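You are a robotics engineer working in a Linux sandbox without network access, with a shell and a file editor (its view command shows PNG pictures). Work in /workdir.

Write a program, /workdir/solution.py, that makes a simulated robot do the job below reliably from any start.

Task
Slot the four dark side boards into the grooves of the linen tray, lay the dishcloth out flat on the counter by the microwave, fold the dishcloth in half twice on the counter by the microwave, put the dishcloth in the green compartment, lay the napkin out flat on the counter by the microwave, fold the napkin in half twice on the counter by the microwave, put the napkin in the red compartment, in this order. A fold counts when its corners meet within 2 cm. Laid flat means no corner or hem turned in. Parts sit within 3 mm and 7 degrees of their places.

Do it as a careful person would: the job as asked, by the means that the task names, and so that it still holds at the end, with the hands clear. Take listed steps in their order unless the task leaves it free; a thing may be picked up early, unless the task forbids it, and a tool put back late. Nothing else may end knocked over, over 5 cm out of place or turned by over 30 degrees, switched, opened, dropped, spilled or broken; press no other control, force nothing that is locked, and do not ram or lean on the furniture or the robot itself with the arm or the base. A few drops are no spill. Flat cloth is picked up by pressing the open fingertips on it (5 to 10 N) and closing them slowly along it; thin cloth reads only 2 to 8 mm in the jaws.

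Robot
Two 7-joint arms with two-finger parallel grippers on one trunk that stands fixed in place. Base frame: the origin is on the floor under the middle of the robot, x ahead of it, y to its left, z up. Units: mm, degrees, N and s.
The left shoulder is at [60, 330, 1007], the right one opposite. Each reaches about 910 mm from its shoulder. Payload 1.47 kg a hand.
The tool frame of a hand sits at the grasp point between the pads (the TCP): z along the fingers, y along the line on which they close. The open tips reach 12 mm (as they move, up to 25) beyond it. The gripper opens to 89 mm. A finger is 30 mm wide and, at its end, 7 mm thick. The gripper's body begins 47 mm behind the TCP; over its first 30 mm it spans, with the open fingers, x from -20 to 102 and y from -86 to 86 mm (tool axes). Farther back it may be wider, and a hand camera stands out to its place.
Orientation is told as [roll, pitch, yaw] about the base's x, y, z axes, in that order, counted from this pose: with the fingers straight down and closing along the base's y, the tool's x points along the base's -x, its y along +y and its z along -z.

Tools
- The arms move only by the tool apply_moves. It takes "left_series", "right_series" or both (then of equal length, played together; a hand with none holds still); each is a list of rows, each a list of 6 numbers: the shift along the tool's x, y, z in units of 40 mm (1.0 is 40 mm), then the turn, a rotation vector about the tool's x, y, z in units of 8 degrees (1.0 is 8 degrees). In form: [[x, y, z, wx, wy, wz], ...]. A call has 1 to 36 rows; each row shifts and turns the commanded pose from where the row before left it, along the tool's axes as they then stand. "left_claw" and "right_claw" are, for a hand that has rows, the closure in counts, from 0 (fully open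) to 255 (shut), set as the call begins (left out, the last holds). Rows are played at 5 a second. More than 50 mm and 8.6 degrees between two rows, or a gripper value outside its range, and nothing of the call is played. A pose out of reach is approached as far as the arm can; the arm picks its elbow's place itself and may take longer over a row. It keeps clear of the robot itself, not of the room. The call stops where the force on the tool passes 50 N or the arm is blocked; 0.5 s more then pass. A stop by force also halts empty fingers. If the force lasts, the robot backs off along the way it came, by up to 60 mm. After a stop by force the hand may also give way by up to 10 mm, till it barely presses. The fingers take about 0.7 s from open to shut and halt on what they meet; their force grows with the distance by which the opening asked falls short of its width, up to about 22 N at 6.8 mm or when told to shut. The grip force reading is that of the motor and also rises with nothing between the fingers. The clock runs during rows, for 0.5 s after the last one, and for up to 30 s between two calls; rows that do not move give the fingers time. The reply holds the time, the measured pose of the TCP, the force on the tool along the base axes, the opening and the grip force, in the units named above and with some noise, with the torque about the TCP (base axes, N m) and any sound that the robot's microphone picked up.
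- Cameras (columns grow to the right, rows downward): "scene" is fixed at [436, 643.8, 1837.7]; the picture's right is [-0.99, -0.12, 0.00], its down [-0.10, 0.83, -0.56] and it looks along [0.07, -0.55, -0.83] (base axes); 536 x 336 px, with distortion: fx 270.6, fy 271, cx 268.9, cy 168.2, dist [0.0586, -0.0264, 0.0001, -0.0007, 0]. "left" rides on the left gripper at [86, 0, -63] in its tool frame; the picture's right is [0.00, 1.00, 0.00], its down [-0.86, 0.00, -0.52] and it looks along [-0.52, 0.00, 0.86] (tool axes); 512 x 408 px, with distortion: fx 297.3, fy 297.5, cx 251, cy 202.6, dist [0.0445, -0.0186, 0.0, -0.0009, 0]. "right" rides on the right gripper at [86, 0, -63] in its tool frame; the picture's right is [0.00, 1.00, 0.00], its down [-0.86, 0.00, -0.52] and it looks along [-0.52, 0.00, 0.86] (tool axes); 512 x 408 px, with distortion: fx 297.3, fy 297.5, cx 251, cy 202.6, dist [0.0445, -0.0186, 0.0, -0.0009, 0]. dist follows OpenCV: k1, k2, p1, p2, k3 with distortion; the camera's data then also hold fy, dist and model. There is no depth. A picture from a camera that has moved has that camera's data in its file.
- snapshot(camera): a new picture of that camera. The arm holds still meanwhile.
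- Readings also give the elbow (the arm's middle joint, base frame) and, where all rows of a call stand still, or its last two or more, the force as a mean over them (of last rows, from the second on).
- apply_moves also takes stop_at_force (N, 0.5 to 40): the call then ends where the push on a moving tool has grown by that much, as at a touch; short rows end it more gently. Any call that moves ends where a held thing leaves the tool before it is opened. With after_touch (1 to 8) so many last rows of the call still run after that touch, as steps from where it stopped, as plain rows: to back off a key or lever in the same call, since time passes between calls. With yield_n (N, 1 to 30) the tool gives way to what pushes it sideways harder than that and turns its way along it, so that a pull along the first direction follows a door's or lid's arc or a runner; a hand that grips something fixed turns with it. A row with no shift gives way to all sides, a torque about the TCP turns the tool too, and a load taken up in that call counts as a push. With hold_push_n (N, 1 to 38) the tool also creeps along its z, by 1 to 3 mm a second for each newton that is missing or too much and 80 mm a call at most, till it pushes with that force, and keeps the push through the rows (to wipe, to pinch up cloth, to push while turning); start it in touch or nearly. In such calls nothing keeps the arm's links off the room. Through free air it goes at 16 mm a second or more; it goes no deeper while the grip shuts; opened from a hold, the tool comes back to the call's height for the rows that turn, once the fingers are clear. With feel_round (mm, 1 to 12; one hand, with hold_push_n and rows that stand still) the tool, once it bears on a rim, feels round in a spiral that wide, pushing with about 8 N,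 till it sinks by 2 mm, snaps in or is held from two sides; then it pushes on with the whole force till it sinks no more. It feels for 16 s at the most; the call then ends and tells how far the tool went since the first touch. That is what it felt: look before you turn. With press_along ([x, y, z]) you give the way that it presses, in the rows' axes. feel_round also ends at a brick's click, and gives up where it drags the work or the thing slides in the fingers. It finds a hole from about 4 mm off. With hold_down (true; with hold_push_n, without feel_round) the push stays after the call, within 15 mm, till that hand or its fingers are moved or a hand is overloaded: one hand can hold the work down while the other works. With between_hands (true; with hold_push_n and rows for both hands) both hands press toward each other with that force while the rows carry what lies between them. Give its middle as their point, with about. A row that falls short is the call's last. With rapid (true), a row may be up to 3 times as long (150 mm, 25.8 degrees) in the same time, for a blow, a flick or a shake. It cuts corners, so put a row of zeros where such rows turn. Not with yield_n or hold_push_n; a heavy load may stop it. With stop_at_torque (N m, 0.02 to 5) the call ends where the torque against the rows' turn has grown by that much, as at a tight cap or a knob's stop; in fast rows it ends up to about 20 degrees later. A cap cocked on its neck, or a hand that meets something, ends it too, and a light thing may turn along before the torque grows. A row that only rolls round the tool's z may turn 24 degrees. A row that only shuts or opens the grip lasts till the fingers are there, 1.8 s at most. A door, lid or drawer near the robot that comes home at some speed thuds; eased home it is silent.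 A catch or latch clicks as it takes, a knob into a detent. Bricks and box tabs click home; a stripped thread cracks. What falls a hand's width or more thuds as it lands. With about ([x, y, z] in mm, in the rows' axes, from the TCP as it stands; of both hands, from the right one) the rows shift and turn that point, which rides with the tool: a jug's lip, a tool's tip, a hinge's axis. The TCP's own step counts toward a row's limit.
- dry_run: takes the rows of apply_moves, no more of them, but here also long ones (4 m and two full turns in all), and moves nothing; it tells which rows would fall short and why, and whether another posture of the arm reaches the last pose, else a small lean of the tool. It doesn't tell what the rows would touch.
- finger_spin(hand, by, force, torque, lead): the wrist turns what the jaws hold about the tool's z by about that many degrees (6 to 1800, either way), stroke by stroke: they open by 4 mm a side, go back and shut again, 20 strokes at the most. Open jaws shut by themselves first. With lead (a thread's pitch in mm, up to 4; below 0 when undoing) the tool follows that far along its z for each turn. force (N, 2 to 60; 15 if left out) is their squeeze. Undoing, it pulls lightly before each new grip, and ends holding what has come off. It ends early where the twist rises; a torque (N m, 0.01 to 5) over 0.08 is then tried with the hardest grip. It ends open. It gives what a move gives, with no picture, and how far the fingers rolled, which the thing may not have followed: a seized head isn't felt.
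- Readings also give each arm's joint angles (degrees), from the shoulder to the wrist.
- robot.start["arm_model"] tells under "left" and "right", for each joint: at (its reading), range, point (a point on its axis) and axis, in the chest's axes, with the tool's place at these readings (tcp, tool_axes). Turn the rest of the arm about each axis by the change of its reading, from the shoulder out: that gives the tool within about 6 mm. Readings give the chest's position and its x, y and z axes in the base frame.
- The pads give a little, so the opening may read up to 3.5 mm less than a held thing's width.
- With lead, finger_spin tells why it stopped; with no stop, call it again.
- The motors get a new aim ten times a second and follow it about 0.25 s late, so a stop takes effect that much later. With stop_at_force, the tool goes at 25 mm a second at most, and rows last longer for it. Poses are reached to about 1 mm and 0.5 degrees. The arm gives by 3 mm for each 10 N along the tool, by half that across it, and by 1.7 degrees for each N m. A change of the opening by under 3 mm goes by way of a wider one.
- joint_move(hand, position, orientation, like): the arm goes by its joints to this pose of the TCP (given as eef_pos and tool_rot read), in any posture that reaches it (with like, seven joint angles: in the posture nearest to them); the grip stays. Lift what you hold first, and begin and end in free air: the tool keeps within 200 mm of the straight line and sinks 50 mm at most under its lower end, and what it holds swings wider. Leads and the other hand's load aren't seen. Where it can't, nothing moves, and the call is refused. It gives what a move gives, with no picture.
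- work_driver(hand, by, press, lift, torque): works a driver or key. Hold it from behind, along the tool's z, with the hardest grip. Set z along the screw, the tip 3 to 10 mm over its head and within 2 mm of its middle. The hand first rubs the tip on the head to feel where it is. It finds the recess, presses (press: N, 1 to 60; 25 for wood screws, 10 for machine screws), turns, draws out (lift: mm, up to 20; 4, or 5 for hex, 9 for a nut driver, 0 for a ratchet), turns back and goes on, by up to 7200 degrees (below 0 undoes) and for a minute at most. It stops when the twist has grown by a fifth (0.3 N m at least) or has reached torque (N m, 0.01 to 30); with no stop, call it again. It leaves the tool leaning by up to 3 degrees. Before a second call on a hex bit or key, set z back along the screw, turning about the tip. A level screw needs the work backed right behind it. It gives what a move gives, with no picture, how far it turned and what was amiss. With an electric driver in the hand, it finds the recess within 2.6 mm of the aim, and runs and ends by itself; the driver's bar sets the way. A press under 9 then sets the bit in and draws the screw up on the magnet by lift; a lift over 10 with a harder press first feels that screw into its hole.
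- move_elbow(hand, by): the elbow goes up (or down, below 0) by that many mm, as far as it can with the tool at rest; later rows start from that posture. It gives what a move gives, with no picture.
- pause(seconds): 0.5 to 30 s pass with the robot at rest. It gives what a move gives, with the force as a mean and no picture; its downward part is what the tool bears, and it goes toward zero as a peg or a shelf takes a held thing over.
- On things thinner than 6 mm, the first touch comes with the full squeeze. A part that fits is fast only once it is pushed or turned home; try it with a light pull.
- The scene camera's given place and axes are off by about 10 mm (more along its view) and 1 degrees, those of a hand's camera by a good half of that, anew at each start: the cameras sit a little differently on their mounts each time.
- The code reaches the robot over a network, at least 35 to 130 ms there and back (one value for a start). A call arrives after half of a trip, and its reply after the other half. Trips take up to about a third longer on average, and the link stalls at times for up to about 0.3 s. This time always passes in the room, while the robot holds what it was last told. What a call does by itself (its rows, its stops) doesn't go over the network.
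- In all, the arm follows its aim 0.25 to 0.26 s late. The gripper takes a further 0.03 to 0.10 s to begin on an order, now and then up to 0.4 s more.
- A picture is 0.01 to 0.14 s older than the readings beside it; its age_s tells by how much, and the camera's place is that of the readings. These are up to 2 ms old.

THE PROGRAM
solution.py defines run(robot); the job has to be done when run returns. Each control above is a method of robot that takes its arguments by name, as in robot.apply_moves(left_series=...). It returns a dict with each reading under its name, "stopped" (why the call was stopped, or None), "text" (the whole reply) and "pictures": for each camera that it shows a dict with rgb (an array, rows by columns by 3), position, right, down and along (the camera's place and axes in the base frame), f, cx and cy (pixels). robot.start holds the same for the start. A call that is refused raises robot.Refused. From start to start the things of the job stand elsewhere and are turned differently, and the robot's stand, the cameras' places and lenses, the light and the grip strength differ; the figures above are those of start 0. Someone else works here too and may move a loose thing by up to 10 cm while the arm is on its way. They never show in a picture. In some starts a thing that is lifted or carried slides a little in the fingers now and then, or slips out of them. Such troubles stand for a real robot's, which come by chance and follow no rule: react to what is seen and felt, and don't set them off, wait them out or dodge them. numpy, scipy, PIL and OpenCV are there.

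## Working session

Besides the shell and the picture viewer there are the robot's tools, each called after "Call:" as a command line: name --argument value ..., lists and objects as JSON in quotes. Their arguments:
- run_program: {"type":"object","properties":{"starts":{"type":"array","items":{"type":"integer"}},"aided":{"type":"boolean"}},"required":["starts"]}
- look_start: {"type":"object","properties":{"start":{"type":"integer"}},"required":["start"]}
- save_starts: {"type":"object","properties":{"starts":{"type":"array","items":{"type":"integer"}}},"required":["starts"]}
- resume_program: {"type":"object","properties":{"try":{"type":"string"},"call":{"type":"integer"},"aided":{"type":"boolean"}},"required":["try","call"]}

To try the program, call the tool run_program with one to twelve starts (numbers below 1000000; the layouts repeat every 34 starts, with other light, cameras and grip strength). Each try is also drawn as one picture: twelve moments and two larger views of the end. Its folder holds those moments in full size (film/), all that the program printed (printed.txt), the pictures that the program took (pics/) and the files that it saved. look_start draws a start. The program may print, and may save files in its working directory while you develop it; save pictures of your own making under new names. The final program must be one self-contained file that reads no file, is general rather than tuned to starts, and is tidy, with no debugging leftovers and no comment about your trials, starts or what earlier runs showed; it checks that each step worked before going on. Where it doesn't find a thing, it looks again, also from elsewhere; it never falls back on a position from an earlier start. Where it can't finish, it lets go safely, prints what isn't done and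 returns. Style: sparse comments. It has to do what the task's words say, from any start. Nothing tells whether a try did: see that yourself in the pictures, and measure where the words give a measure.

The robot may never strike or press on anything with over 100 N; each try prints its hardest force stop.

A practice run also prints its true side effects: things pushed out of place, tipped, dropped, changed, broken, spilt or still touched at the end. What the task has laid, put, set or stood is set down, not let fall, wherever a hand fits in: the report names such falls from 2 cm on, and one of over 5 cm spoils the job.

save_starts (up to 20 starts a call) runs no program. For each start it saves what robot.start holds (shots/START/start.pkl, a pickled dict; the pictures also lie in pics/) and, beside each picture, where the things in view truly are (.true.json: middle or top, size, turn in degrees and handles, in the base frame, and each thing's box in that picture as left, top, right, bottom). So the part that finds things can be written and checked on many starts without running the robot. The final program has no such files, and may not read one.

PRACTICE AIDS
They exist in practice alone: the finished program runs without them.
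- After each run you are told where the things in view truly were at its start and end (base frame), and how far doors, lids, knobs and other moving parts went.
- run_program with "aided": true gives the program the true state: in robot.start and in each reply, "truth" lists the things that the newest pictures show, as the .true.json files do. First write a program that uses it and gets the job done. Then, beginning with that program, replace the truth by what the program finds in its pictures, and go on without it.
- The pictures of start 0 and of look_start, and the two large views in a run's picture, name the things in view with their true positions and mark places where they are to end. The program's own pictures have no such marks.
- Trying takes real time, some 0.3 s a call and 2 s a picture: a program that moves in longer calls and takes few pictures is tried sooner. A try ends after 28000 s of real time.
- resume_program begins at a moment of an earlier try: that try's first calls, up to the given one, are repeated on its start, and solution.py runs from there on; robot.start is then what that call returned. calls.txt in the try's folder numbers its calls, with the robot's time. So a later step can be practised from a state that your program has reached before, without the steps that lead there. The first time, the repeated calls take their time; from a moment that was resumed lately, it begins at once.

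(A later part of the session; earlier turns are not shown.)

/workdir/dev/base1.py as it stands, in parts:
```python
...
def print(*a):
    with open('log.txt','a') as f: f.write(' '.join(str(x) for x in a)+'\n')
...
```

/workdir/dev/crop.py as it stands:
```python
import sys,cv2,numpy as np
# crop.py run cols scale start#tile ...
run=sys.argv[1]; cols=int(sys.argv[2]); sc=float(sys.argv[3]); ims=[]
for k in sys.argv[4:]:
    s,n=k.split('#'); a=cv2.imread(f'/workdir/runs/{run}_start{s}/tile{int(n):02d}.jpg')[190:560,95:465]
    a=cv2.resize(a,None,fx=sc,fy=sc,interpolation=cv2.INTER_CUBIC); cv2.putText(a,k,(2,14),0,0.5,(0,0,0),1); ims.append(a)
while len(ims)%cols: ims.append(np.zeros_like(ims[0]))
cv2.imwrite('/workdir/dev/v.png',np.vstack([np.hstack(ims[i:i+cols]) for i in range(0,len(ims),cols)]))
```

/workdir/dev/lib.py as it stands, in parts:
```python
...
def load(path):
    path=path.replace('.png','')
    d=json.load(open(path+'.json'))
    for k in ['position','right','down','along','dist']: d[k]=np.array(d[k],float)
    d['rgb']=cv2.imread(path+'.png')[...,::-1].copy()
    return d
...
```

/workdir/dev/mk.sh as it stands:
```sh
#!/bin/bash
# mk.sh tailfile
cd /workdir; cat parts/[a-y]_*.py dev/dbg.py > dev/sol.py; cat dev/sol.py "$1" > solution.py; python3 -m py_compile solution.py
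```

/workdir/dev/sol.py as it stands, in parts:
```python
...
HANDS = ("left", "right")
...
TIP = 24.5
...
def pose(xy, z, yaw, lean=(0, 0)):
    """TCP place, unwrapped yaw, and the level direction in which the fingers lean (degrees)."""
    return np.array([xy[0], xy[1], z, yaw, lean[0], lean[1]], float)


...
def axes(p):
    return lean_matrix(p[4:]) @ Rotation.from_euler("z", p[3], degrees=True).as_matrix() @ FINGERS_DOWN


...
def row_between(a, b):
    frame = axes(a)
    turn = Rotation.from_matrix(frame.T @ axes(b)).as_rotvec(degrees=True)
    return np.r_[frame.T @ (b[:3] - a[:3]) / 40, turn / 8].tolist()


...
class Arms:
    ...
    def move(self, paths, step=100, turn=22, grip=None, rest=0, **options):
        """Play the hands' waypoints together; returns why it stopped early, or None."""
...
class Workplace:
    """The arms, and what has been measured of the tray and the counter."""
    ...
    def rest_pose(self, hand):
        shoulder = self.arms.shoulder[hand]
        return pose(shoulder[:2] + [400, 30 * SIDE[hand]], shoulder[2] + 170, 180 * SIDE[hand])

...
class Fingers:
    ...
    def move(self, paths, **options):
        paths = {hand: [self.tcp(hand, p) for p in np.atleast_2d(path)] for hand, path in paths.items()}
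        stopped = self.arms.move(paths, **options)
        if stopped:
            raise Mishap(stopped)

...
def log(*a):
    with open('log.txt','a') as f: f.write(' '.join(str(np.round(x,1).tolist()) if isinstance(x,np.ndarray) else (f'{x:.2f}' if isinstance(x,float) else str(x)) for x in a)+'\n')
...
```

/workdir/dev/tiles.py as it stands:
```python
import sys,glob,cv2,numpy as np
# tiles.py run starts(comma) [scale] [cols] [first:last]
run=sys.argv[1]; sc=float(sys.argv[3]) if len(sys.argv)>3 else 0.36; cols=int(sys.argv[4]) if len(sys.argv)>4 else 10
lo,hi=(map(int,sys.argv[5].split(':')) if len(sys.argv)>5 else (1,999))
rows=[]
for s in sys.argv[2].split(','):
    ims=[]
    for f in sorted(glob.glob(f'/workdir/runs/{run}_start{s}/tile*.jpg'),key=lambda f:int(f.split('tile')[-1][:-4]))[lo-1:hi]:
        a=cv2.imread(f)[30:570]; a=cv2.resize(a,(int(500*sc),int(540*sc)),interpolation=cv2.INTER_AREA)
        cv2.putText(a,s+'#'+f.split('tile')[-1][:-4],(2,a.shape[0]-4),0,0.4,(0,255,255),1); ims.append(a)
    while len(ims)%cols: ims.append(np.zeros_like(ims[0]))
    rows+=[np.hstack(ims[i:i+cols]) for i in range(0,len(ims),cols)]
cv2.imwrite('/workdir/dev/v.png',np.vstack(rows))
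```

```bash
cd /workdir; cat > dev/sum.sh <<'E'
#!/bin/bash
# sum.sh run
for d in /workdir/runs/$1_start*; do echo -n "${d##*start}: "; sed -E -n 's/^(see#[0-9]+|final#[0-9]+).*(GAP.*)/\1 \2/p; s/^(MISHAP.{0,40}|STOP.{0,70}|SHORT.{0,50}|FAIL.*|.*Failure:.*|.*Error.{0,60}).*/[\1]/p' $d/log.txt | sed 's/<run_path>.Failure: //; s/see#/#/' | tr '\n' ';'; echo; done
E
chmod +x dev/sum.sh; dev/sum.sh 037; tail -8 runs/037_start0/log.txt | cut -c1-200; python3 dev/tiles.py 037 1,22 0.33 11
```

```text
0: #4 GAP2 23 26;[MISHAP out of reach];#5 GAP2 23 26;[MISHAP out of reach];#6 GAP2 23 26;[MISHAP out of reach];#7 GAP2 23 26;[MISHAP out of reach];#8 GAP2 23 26;[MISHAP out of reach];#9 GAP2 23 26;[MISHAP out of reach];#10 GAP2 23 26;[MISHAP out of reach];#11 GAP2 23 26;[MISHAP out of reach];#12 GAP2 23 26;[MISHAP out of reach];[it could not be laid flat and folded];
1: #8 GAP2 9 19;[STOP 208.90 stopped in row 5 (right hand): the arm was blocked (forearm on];[MISHAP stopped in row 5 (right hand): the arm ];#9 GAP2 9 19;[STOP 224.30 stopped in row 4 (right hand): the arm was blocked (forearm on];[MISHAP stopped in row 4 (right hand): the arm ];#10 GAP2 9 19;[STOP 240.70 stopped in row 4 (right hand): the arm was blocked (forearm on];[MISHAP stopped in row 4 (right hand): the arm ];#11 GAP2 9 19;#12 GAP4 41;final#13 GAP4 84;[it could not be laid flat and folded];
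14: [MISHAP the pinch came up empty];[SHORT [321.0, 308.0, 1042.0, -253.0, 8.0, 6.0] r t 127.];#10 GAP2 6 18;[MISHAP out of reach];#11 GAP2 6 18;[MISHAP out of reach];#12 GAP2 6 18;[MISHAP out of reach];[it could not be laid flat and folded];
22: #4 GAP2 22 29;[MISHAP out of reach];#5 GAP2 22 29;#6 GAP4 25;[MISHAP out of reach];#7 GAP4 25;[MISHAP out of reach];#8 GAP4 25;final#9 GAP4 83;#15 GAP2 7 29;#16 GAP4 32;[MISHAP out of reach];#17 GAP4 32;[MISHAP out of reach];#18 GAP4 32;[MISHAP out of reach];#19 GAP4 32;[MISHAP out of reach];#20 GAP4 32;[MISHAP out of reach];#21 GAP4 32;[MISHAP out of reach];[it could not be laid flat and folded];
3: #5 GAP2 8 22;[MISHAP out of reach];#6 GAP2 8 22;[MISHAP out of reach];#7 GAP2 8 22;[MISHAP out of reach];#8 GAP2 8 22;[MISHAP out of reach];#9 GAP2 8 22;[MISHAP out of reach];#10 GAP2 8 22;[MISHAP out of reach];#11 GAP2 8 22;[MISHAP out of reach];#12 GAP2 8 22;[MISHAP out of reach];[it could not be laid flat and folded];
33: #4 GAP2 5 22;[MISHAP out of reach];#5 GAP2 5 22;[MISHAP out of reach];#6 GAP2 5 22;[MISHAP out of reach];#7 GAP2 5 22;[MISHAP out of reach];[SHORT [460.0, -360.0, 1177.0, -180.0, 0.0, 0.0] r t 163];#8 GAP2 5 22;[MISHAP out of reach];#9 GAP2 5 22;[MISHAP out of reach];#10 GAP2 5 22;[MISHAP out of reach];#11 GAP2 5 22;[SHORT [483.0, 174.0, 1109.0, -69.0, -12.0, 30.0] r t 20];[MISHAP out of reach];[SHORT [460.0, -360.0, 1177.0, -180.0, 0.0, 0.0] r t 214];#12 GAP2 5 22;[MISHAP out of reach];[it could not be laid flat and folded];
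5: #6 GAP2 17 29;[MISHAP out of reach];#7 GAP2 17 29;[MISHAP out of reach];#8 GAP2 17 29;[MISHAP out of reach];#9 GAP2 17 29;[MISHAP out of reach];#10 GAP2 17 29;[MISHAP out of reach];#11 GAP2 17 29;[MISHAP out of reach];#12 GAP2 17 29;[MISHAP out of reach];[it could not be laid flat and folded];
9: [SHORT [460.0, -360.0, 1177.0, -180.0, 0.0, 0.0] r t 72.];[SHORT [529.0, 162.0, 961.0, -92.0, 1.0, 1.0] r t 75.50 ];#4 GAP2 24 28;[MISHAP out of reach];#5 GAP2 24 28;[SHORT [488.0, 79.0, 1110.0, -68.0, -12.0, 30.0] r t 126];[MISHAP out of reach];#6 GAP2 24 28;[MISHAP out of reach];#7 GAP2 24 28;[MISHAP out of reach];#8 GAP2 24 28;[MISHAP out of reach];#9 GAP2 24 28;[MISHAP out of reach];[SHORT [512.0, 31.0, 1251.0, -67.0, -9.0, 33.0] r t 186.];#10 GAP2 24 28;[MISHAP out of reach];#11 GAP2 24 28;[MISHAP out of reach];#12 GAP2 24 28;[MISHAP out of reach];[it could not be laid flat and folded];
         ~~~~~^^^^^^^
  File "solution.py", line 1261, in trial
    c=Linen(w,colour); c.put_away(); final(c)
                       ~~~~~~~~~~^^
  File "solution.py", line 1186, in put_away
    raise Failure("it could not be laid flat and folded")
<run_path>.Failure: it could not be laid flat and folded
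```

View /workdir/dev/v.png

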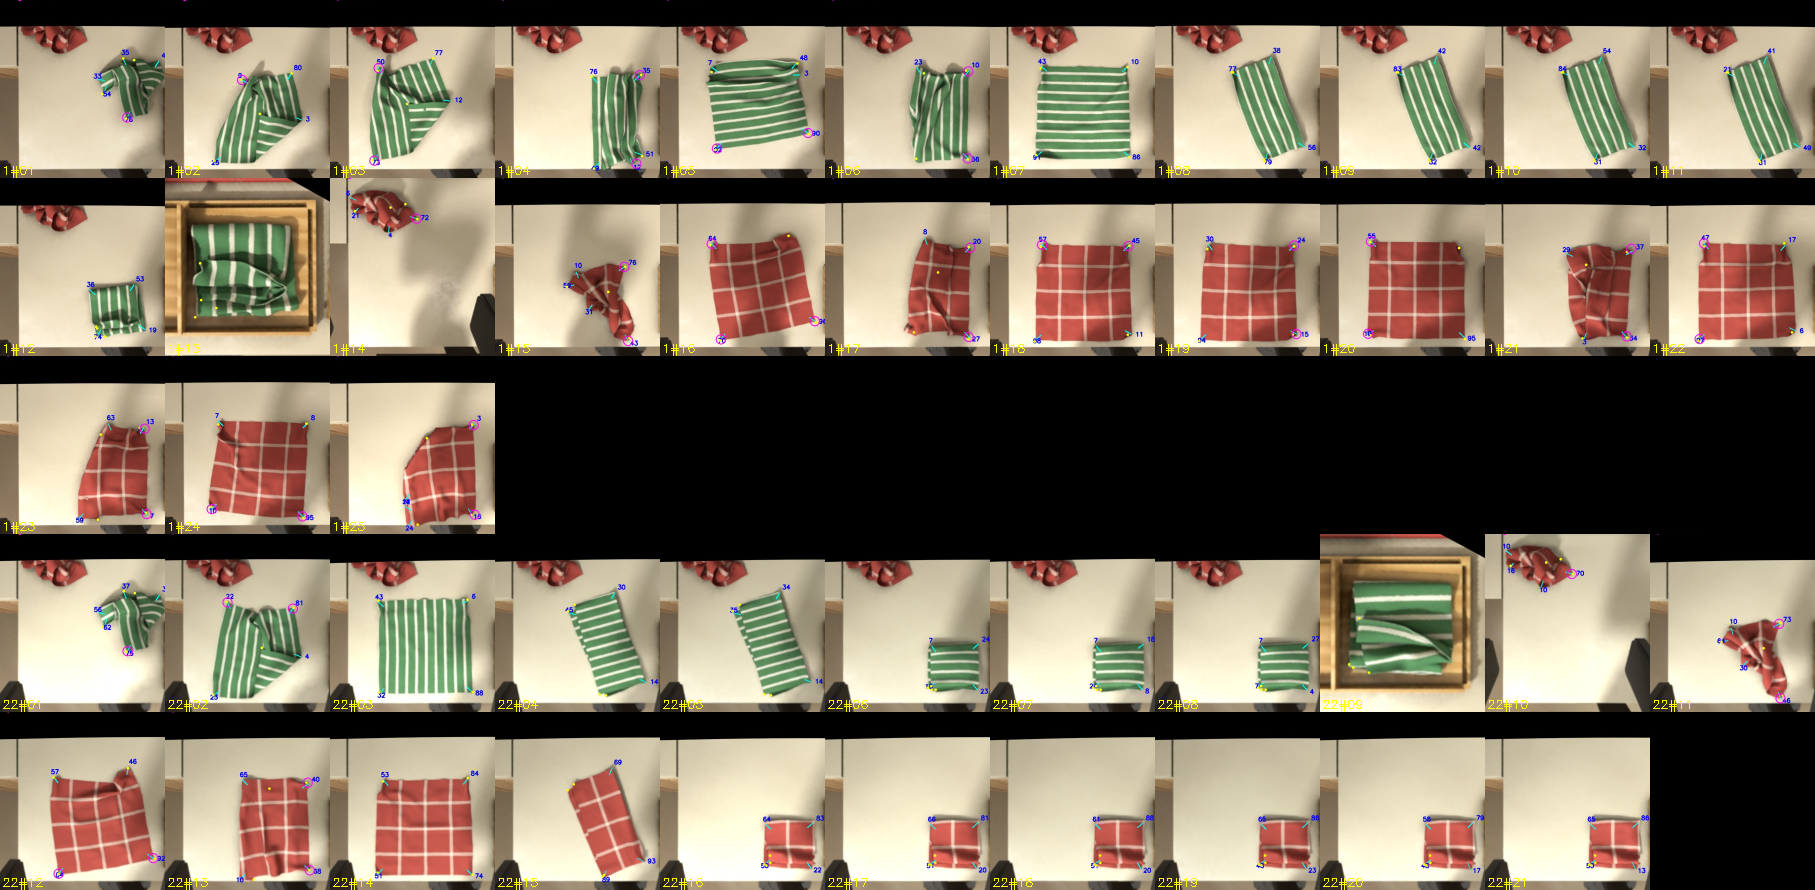

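```bash
cd /workdir && python3 dev/crop.py 037 4 1.1 0#3 0#4 3#4 3#5 22#6 22#14 22#15 22#16; for s in 0 3 33 5 9; do grep -E "^see|ends" runs/037_start$s/log.txt | grep -B1 -A1 ends | cut -c1-130; done; grep -E "STOP" runs/037_start1/log.txt | head -1; grep -E "lifted|mid|final|GAP4" runs/037_start22/log.txt | cut -c1-150 | uniq | head -18
```

```text
see#3 t 71.10 75348 [[671, 407, 923], [680, 137, 913], [404, 114, 911], [394, 397, 911]] 0.98 926 
  ends [[526.6, 397.5], [541.6, 128.7]]
see#4 t 101.70 39261 [[641, 333, 913], [384, 214, 924], [390, 234, 914], [660, 314, 912]] 0.52 926 GAP2 23 26
see#4 t 94.20 74757 [[729, 463, 919], [723, 186, 911], [446, 188, 911], [461, 469, 911]] 0.97 924 
  ends [[589.2, 463.3], [583.0, 189.0]]
see#5 t 136.80 39824 [[694, 379, 911], [430, 271, 914], [438, 268, 915], [704, 359, 912]] 0.52 925 GAP2 8 22
see#3 t 75.30 75388 [[661, 506, 929], [669, 239, 911], [394, 223, 911], [393, 507, 911]] 0.97 929 
  ends [[522.1, 506.1], [530.7, 232.6]]
see#4 t 108.00 39992 [[642, 430, 911], [379, 321, 912], [384, 318, 913], [652, 410, 916]] 0.52 925 GAP2 5 22
see#5 t 115.10 73404 [[621, 457, 911], [630, 191, 911], [358, 166, 911], [341, 450, 913]] 0.95 924 
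  ends [[476.5, 451.1], [489.1, 179.9]]
see#6 t 145.50 38548 [[605, 378, 924], [339, 287, 922], [332, 260, 913], [590, 382, 915]] 0.52 925 GAP2 17 29
see#3 t 72.80 73291 [[668, 397, 935], [673, 142, 912], [390, 141, 911], [411, 423, 912]] 0.94 935 
  ends [[538.1, 409.4], [528.7, 144.2]]
see#4 t 105.80 38597 [[637, 336, 911], [387, 212, 922], [388, 234, 911], [656, 315, 912]] 0.51 927 GAP2 24 28
STOP 208.90 stopped in row 5 (right hand): the arm was blocked (forearm on something outside); the commanded pose is now the measured one
  lifted 0 [[624, 331, 911], [426, 232, 979], [421, 247, 967], [645, 311, 912]] [5.0, 3.0]
  mid l [402.0, 239.0] [-1.0, -17.0] [[406, 242, 918], [402, 229, 921]]
  mid r [401.0, 97.0] [-2.0, -17.0] []
  mid l [404.0, 239.0] [2.0, 0.0] [[406, 242, 918], [402, 229, 921]]
  mid r [403.0, 97.0] [2.0, -1.0] []
see#6 t 153.50 19715 [[406, 242, 916], [400, 219, 925], [411, 233, 917], [400, 231, 917]] 0.26 941 GAP4 25
see#7 t 164.90 19682 [[406, 242, 916], [400, 219, 925], [411, 233, 917], [400, 231, 917]] 0.26 941 GAP4 25
see#8 t 176.30 19665 [[406, 242, 916], [400, 219, 925], [411, 233, 917], [400, 231, 917]] 0.26 941 GAP4 25
  lifted 0 [[459, 240, 974], [458, 220, 988], [459, 230, 978], [458, 227, 977]] [6.5, 6.1]
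final#9 t 210.00 [-5.0, 4.0] [[441, -162, 937], [428, -192, 941], [510, -178, 946], [436, -168, 935]] 0.25 965 GAP4 83
  lifted 0 [[623, 333, 911], [639, 316, 925], [419, 237, 965], [420, 235, 979]] [2.4, 2.7]
  mid l [404.0, 237.0] [1.0, -14.0] [[408, 232, 913], [410, 238, 911]]
  mid r [398.0, 92.0] [-5.0, -26.0] []
  mid l [405.0, 238.0] [1.0, 1.0] [[408, 232, 913], [410, 238, 911]]
  mid r [398.0, 93.0] [0.0, -12.0] []
see#16 t 385.50 18887 [[407, 232, 911], [410, 239, 911], [437, 221, 914], [415, 220, 918]] 0.26 937 GAP4 32
see#17 t 398.00 18857 [[407, 232, 911], [410, 239, 911], [437, 221, 914], [415, 220, 918]] 0.26 937 GAP4 32
see#18 t 411.20 18880 [[407, 232, 911], [410, 239, 911], [437, 221, 914], [415, 220, 918]] 0.26 937 GAP4 32
```

View /workdir/dev/v.png

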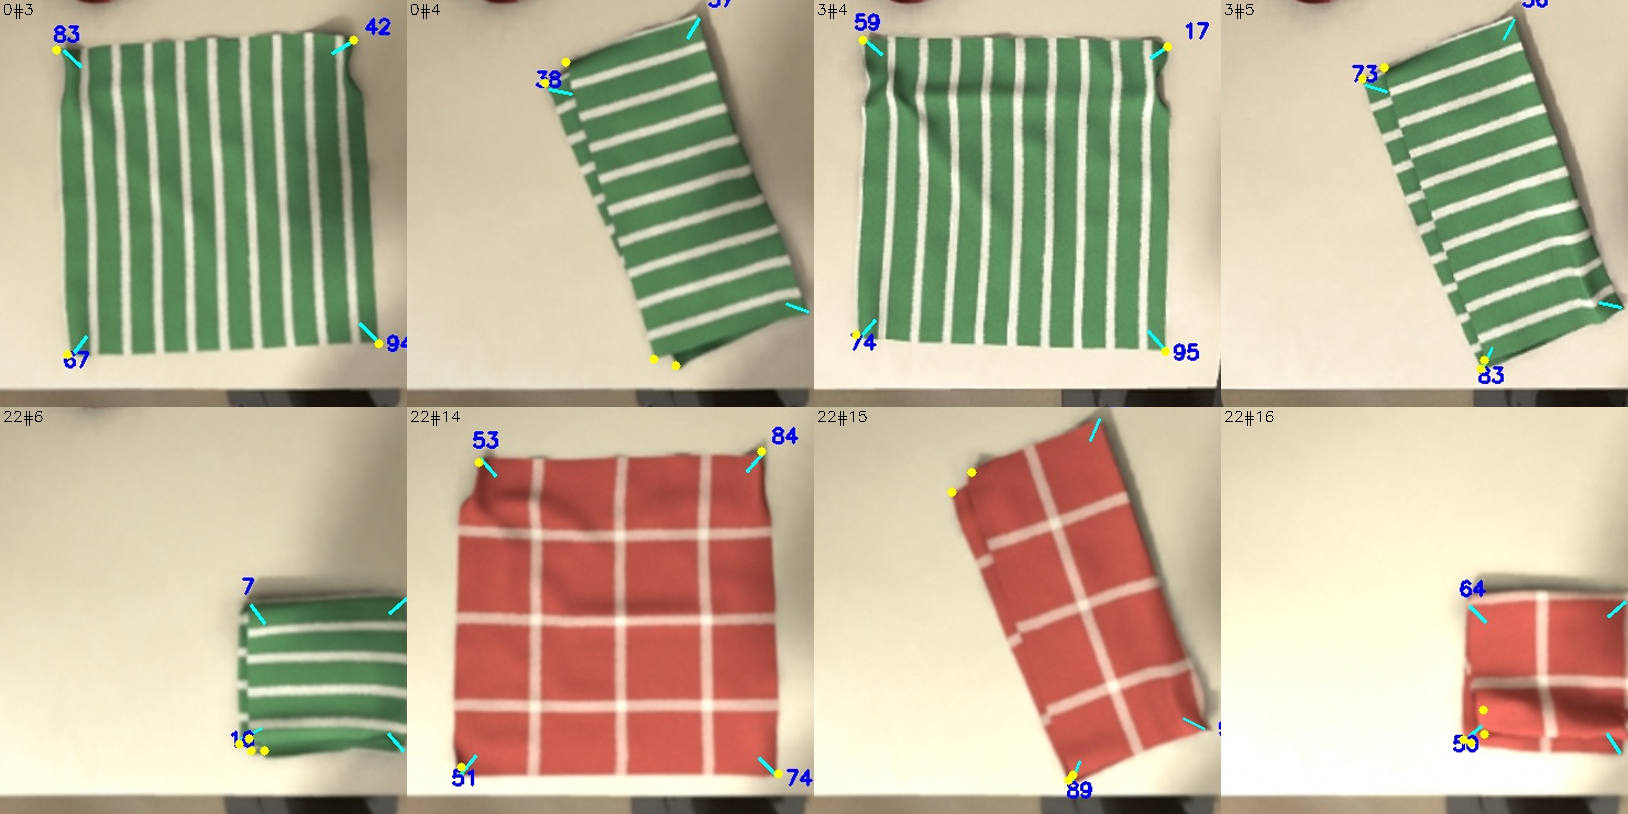

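```bash
cd /workdir && cat > dev/t_e13.py <<'E'
def trial(robot):
    w=Workplace(robot); a=w.arms; a.move({h:w.rest_pose(h) for h in HANDS})
    for h,yaws,ys in (('left',(90,270),(150,250,350)),('right',(-90,-270),(150,250))):
      for yaw in yaws:
        for y in ys:
          out=[]
          for x,z,lean in ((355,912,45),(355,912,30),(305,912,45),(305,912,35),(305,912,25),(200,1130,0),(240,1020,0)):
            p=pose((x,y),z,yaw,(lean,0)); p[:3]-=TIP*axes(p)[:,2]
            tr=list(np.linspace(a.aim[h],pose((420,y),1080,yaw),7))+list(np.linspace(pose((420,y),1080,yaw),p,7)[1:])
            r=robot.dry_run(**{h+'_series':[row_between(u,v) for u,v in zip(tr,tr[1:])]})
            out.append(r['text'])
          _S.setdefault('o',[]).append((h,yaw,y,out))
    _pickle.dump(_S['o'],open('dry.pkl','wb'))
E
dev/mk.sh dev/t_e13.py; python3 - <<'E'
import json,pickle
print([ (t['name'],t.get('size')) for t in json.load(open('/workdir/shots/0/pics/000_scene.true.json')) if 'counter' in t['name'] or 'compart' in t['name']])
m=pickle.load(open('/workdir/shots/0/start.pkl','rb'))['arm_model']['left']; print(m['range']); print(m['point']); print(m['axis'][:2])
E
```

```text
Traceback (most recent call last):
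  File "<stdin>", line 2, in <module>
TypeError: string indices must be integers, not 'str'
```

Call:
run_program --starts '[0]' --aided true

```text
start 0: the program ran to its end; ended at 6 s after 71 calls; force stops 0; side effects: none; picture: runs/038_start0/film.png
truly, at the start (base frame, mm): side board middle [509.0, -393.0, 942.0], turned -4.0 degrees; side board middle [506.0, -427.0, 942.0], turned -4.0 degrees; side board middle [504.0, -461.0, 942.0], turned -4.0 degrees; side board middle [501.0, -495.0, 942.0], turned -4.0 degrees; dishcloth middle [631.0, 150.0, 929.0], its own corners [[591.0, 243.0, 929.0], [699.0, 179.0, 911.0], [693.0, 146.0, 920.0], [516.0, 171.0, 911.0]], 26% lying open; counter by the microwave top [630.0, 250.0, 910.0], turned -90.0 degrees; green compartment top [502.0, -242.0, 926.0], turned -90.0 degrees; napkin middle [775.0, 393.0, 933.0], its own corners [[786.0, 369.0, 911.0], [751.0, 288.0, 913.0], [796.0, 324.0, 911.0], [776.0, 477.0, 911.0]], 20% lying open; red compartment top [502.0, -48.0, 926.0], turned -90.0 degrees; linen tray middle [505.0, -145.0, 933.0], turned -90.0 degrees; slotted rack middle [505.0, -444.0, 918.0], turned -94.0 degrees
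truly, at the end (base frame, mm): side board middle [509.0, -393.0, 942.0], turned -4.0 degrees; side board middle [506.0, -427.0, 942.0], turned -4.0 degrees; side board middle [504.0, -461.0, 942.0], turned -4.0 degrees; side board middle [501.0, -495.0, 942.0], turned -4.0 degrees; dishcloth middle [631.0, 150.0, 929.0], its own corners [[591.0, 243.0, 929.0], [699.0, 179.0, 911.0], [693.0, 146.0, 920.0], [516.0, 171.0, 911.0]], 26% lying open; counter by the microwave top [630.0, 250.0, 910.0], turned -90.0 degrees; green compartment top [502.0, -242.0, 926.0], turned -90.0 degrees; napkin middle [775.0, 393.0, 933.0], its own corners [[786.0, 369.0, 911.0], [751.0, 288.0, 913.0], [796.0, 324.0, 911.0], [776.0, 477.0, 911.0]], 20% lying open; red compartment top [502.0, -48.0, 926.0], turned -90.0 degrees; slotted rack middle [505.0, -444.0, 918.0], turned -94.0 degrees; cheddar strip middle [457.0, -572.0, 920.0], turned -2.0 degrees; linen tray middle [505.0, -145.0, 933.0], turned -90.0 degrees; cheddar strip middle [553.0, -572.0, 920.0], turned 2.0 degrees; bread slice middle [712.0, -269.0, 928.0]; ham strip middle [457.0, -644.0, 921.0], turned -2.0 degrees; ham strip middle [553.0, -644.0, 921.0], turned 2.0 degrees
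```

```bash
cd /workdir; cat runs/038_start0/log.txt; python3 - <<'E'
import pickle,re
o=pickle.load(open('runs/038_start0/dry.pkl','rb')); kinds={}
for h,yaw,y,out in o:
    print(h,yaw,y,[ (kinds.setdefault(re.sub(r'[-\d.,]+','',t)[:130],(len(kinds),t))[0], re.findall(r'\d+',t)[:1]) for t in out])
for k,(i,t) in kinds.items(): print(i,t[:330])
E
ls runs/037_start1/film | head -14
```

```text
left 90 150 [(0, []), (0, []), (0, []), (0, []), (0, []), (0, []), (0, [])]
left 90 250 [(1, ['12']), (0, []), (1, ['12']), (0, []), (0, []), (0, []), (0, [])]
left 90 350 [(1, ['12']), (0, []), (2, ['12']), (2, ['12']), (0, []), (0, []), (0, [])]
left 270 150 [(0, []), (0, []), (0, []), (0, []), (0, []), (0, []), (0, [])]
left 270 250 [(1, ['12']), (0, []), (2, ['12']), (0, []), (0, []), (0, []), (0, [])]
left 270 350 [(1, ['12']), (0, []), (2, ['12']), (2, ['12']), (0, []), (0, []), (0, [])]
right -90 150 [(0, []), (0, []), (0, []), (0, []), (0, []), (0, []), (0, [])]
right -90 250 [(3, ['6']), (4, ['6']), (5, ['6']), (4, ['6']), (4, ['6']), (6, ['6']), (7, ['6'])]
right -270 150 [(0, []), (0, []), (0, []), (0, []), (0, []), (0, []), (0, [])]
right -270 250 [(3, ['6']), (4, ['6']), (5, ['6']), (3, ['6']), (4, ['6']), (6, ['6']), (7, ['6'])]
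0 every row is in reach
1 left hand would fall short: row 12 (row 12: joint 4 at its end (1 is at the shoulder); short by 8.0 mm and 2.0 degrees; another posture of the arm reaches the last pose)
2 left hand would fall short: row 12 (row 12: joint 2, 4 at its end (1 is at the shoulder); short by 35.0 mm and 8.0 degrees; another posture of the arm reaches the last pose)
3 right hand would fall short: row 6 (row 6: the arm is stretched; short by 58.0 mm and 8.0 degrees; another posture of the arm reaches the last pose)
4 right hand would fall short: row 6, 7 (row 6: the arm is stretched; short by 58.0 mm and 8.0 degrees; another posture of the arm reaches the last pose)
5 right hand would fall short: row 6, 12 (row 6: the arm is stretched; short by 58.0 mm and 8.0 degrees; no clear posture reaches the last pose from here; it does with the tool turned by [0.0, 15.0, 0.0] degrees about the base axes)
6 right hand would fall short: row 6, 7, 8, 9, 10, 11, 12 (row 6: the arm is stretched; short by 58.0 mm and 8.0 degrees; no clear posture reaches the last pose from here; it does with the tool turned by [15.0, 0.0, 0.0] degrees about the base axes)
7 right hand would fall short: row 6, 7, 8 (row 6: the arm is stretched; short by 58.0 mm and 8.0 degrees; another posture of the arm reaches the last pose)
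00_0s.png
01_22s.png
02_56s.png
03_83s.png
04_108s.png
05_157s.png
06_204s.png
07_287s.png
08_354s.png
09_440s.png
10_603s.png
11_646s.pngcat: runs/038_start0/log.txt: No such file or directory
```

```bash
cd /workdir && python3 - <<'E'
import json,pickle,cv2,numpy as np
d=json.load(open('/workdir/shots/0/pics/000_scene.true.json')); L=[v for v in d.values() if isinstance(v,list)][0]
print([ (t['name'],t.get('size')) for t in L if 'counter' in t['name'] or 'compart' in t['name']])
a=[cv2.resize(cv2.imread(f'runs/037_start1/film/{n}.png'),(640,440)) for n in ('06_204s',)]+[cv2.resize(cv2.imread('shots/2/pics/000_scene.png'),(700,440))]
cv2.imwrite('dev/v.png',np.hstack(a))
E
```

```text
[('counter by the microwave', [500.0, 540.0]), ('green compartment', [186.0, 184.0]), ('red compartment', [186.0, 184.0])]
```

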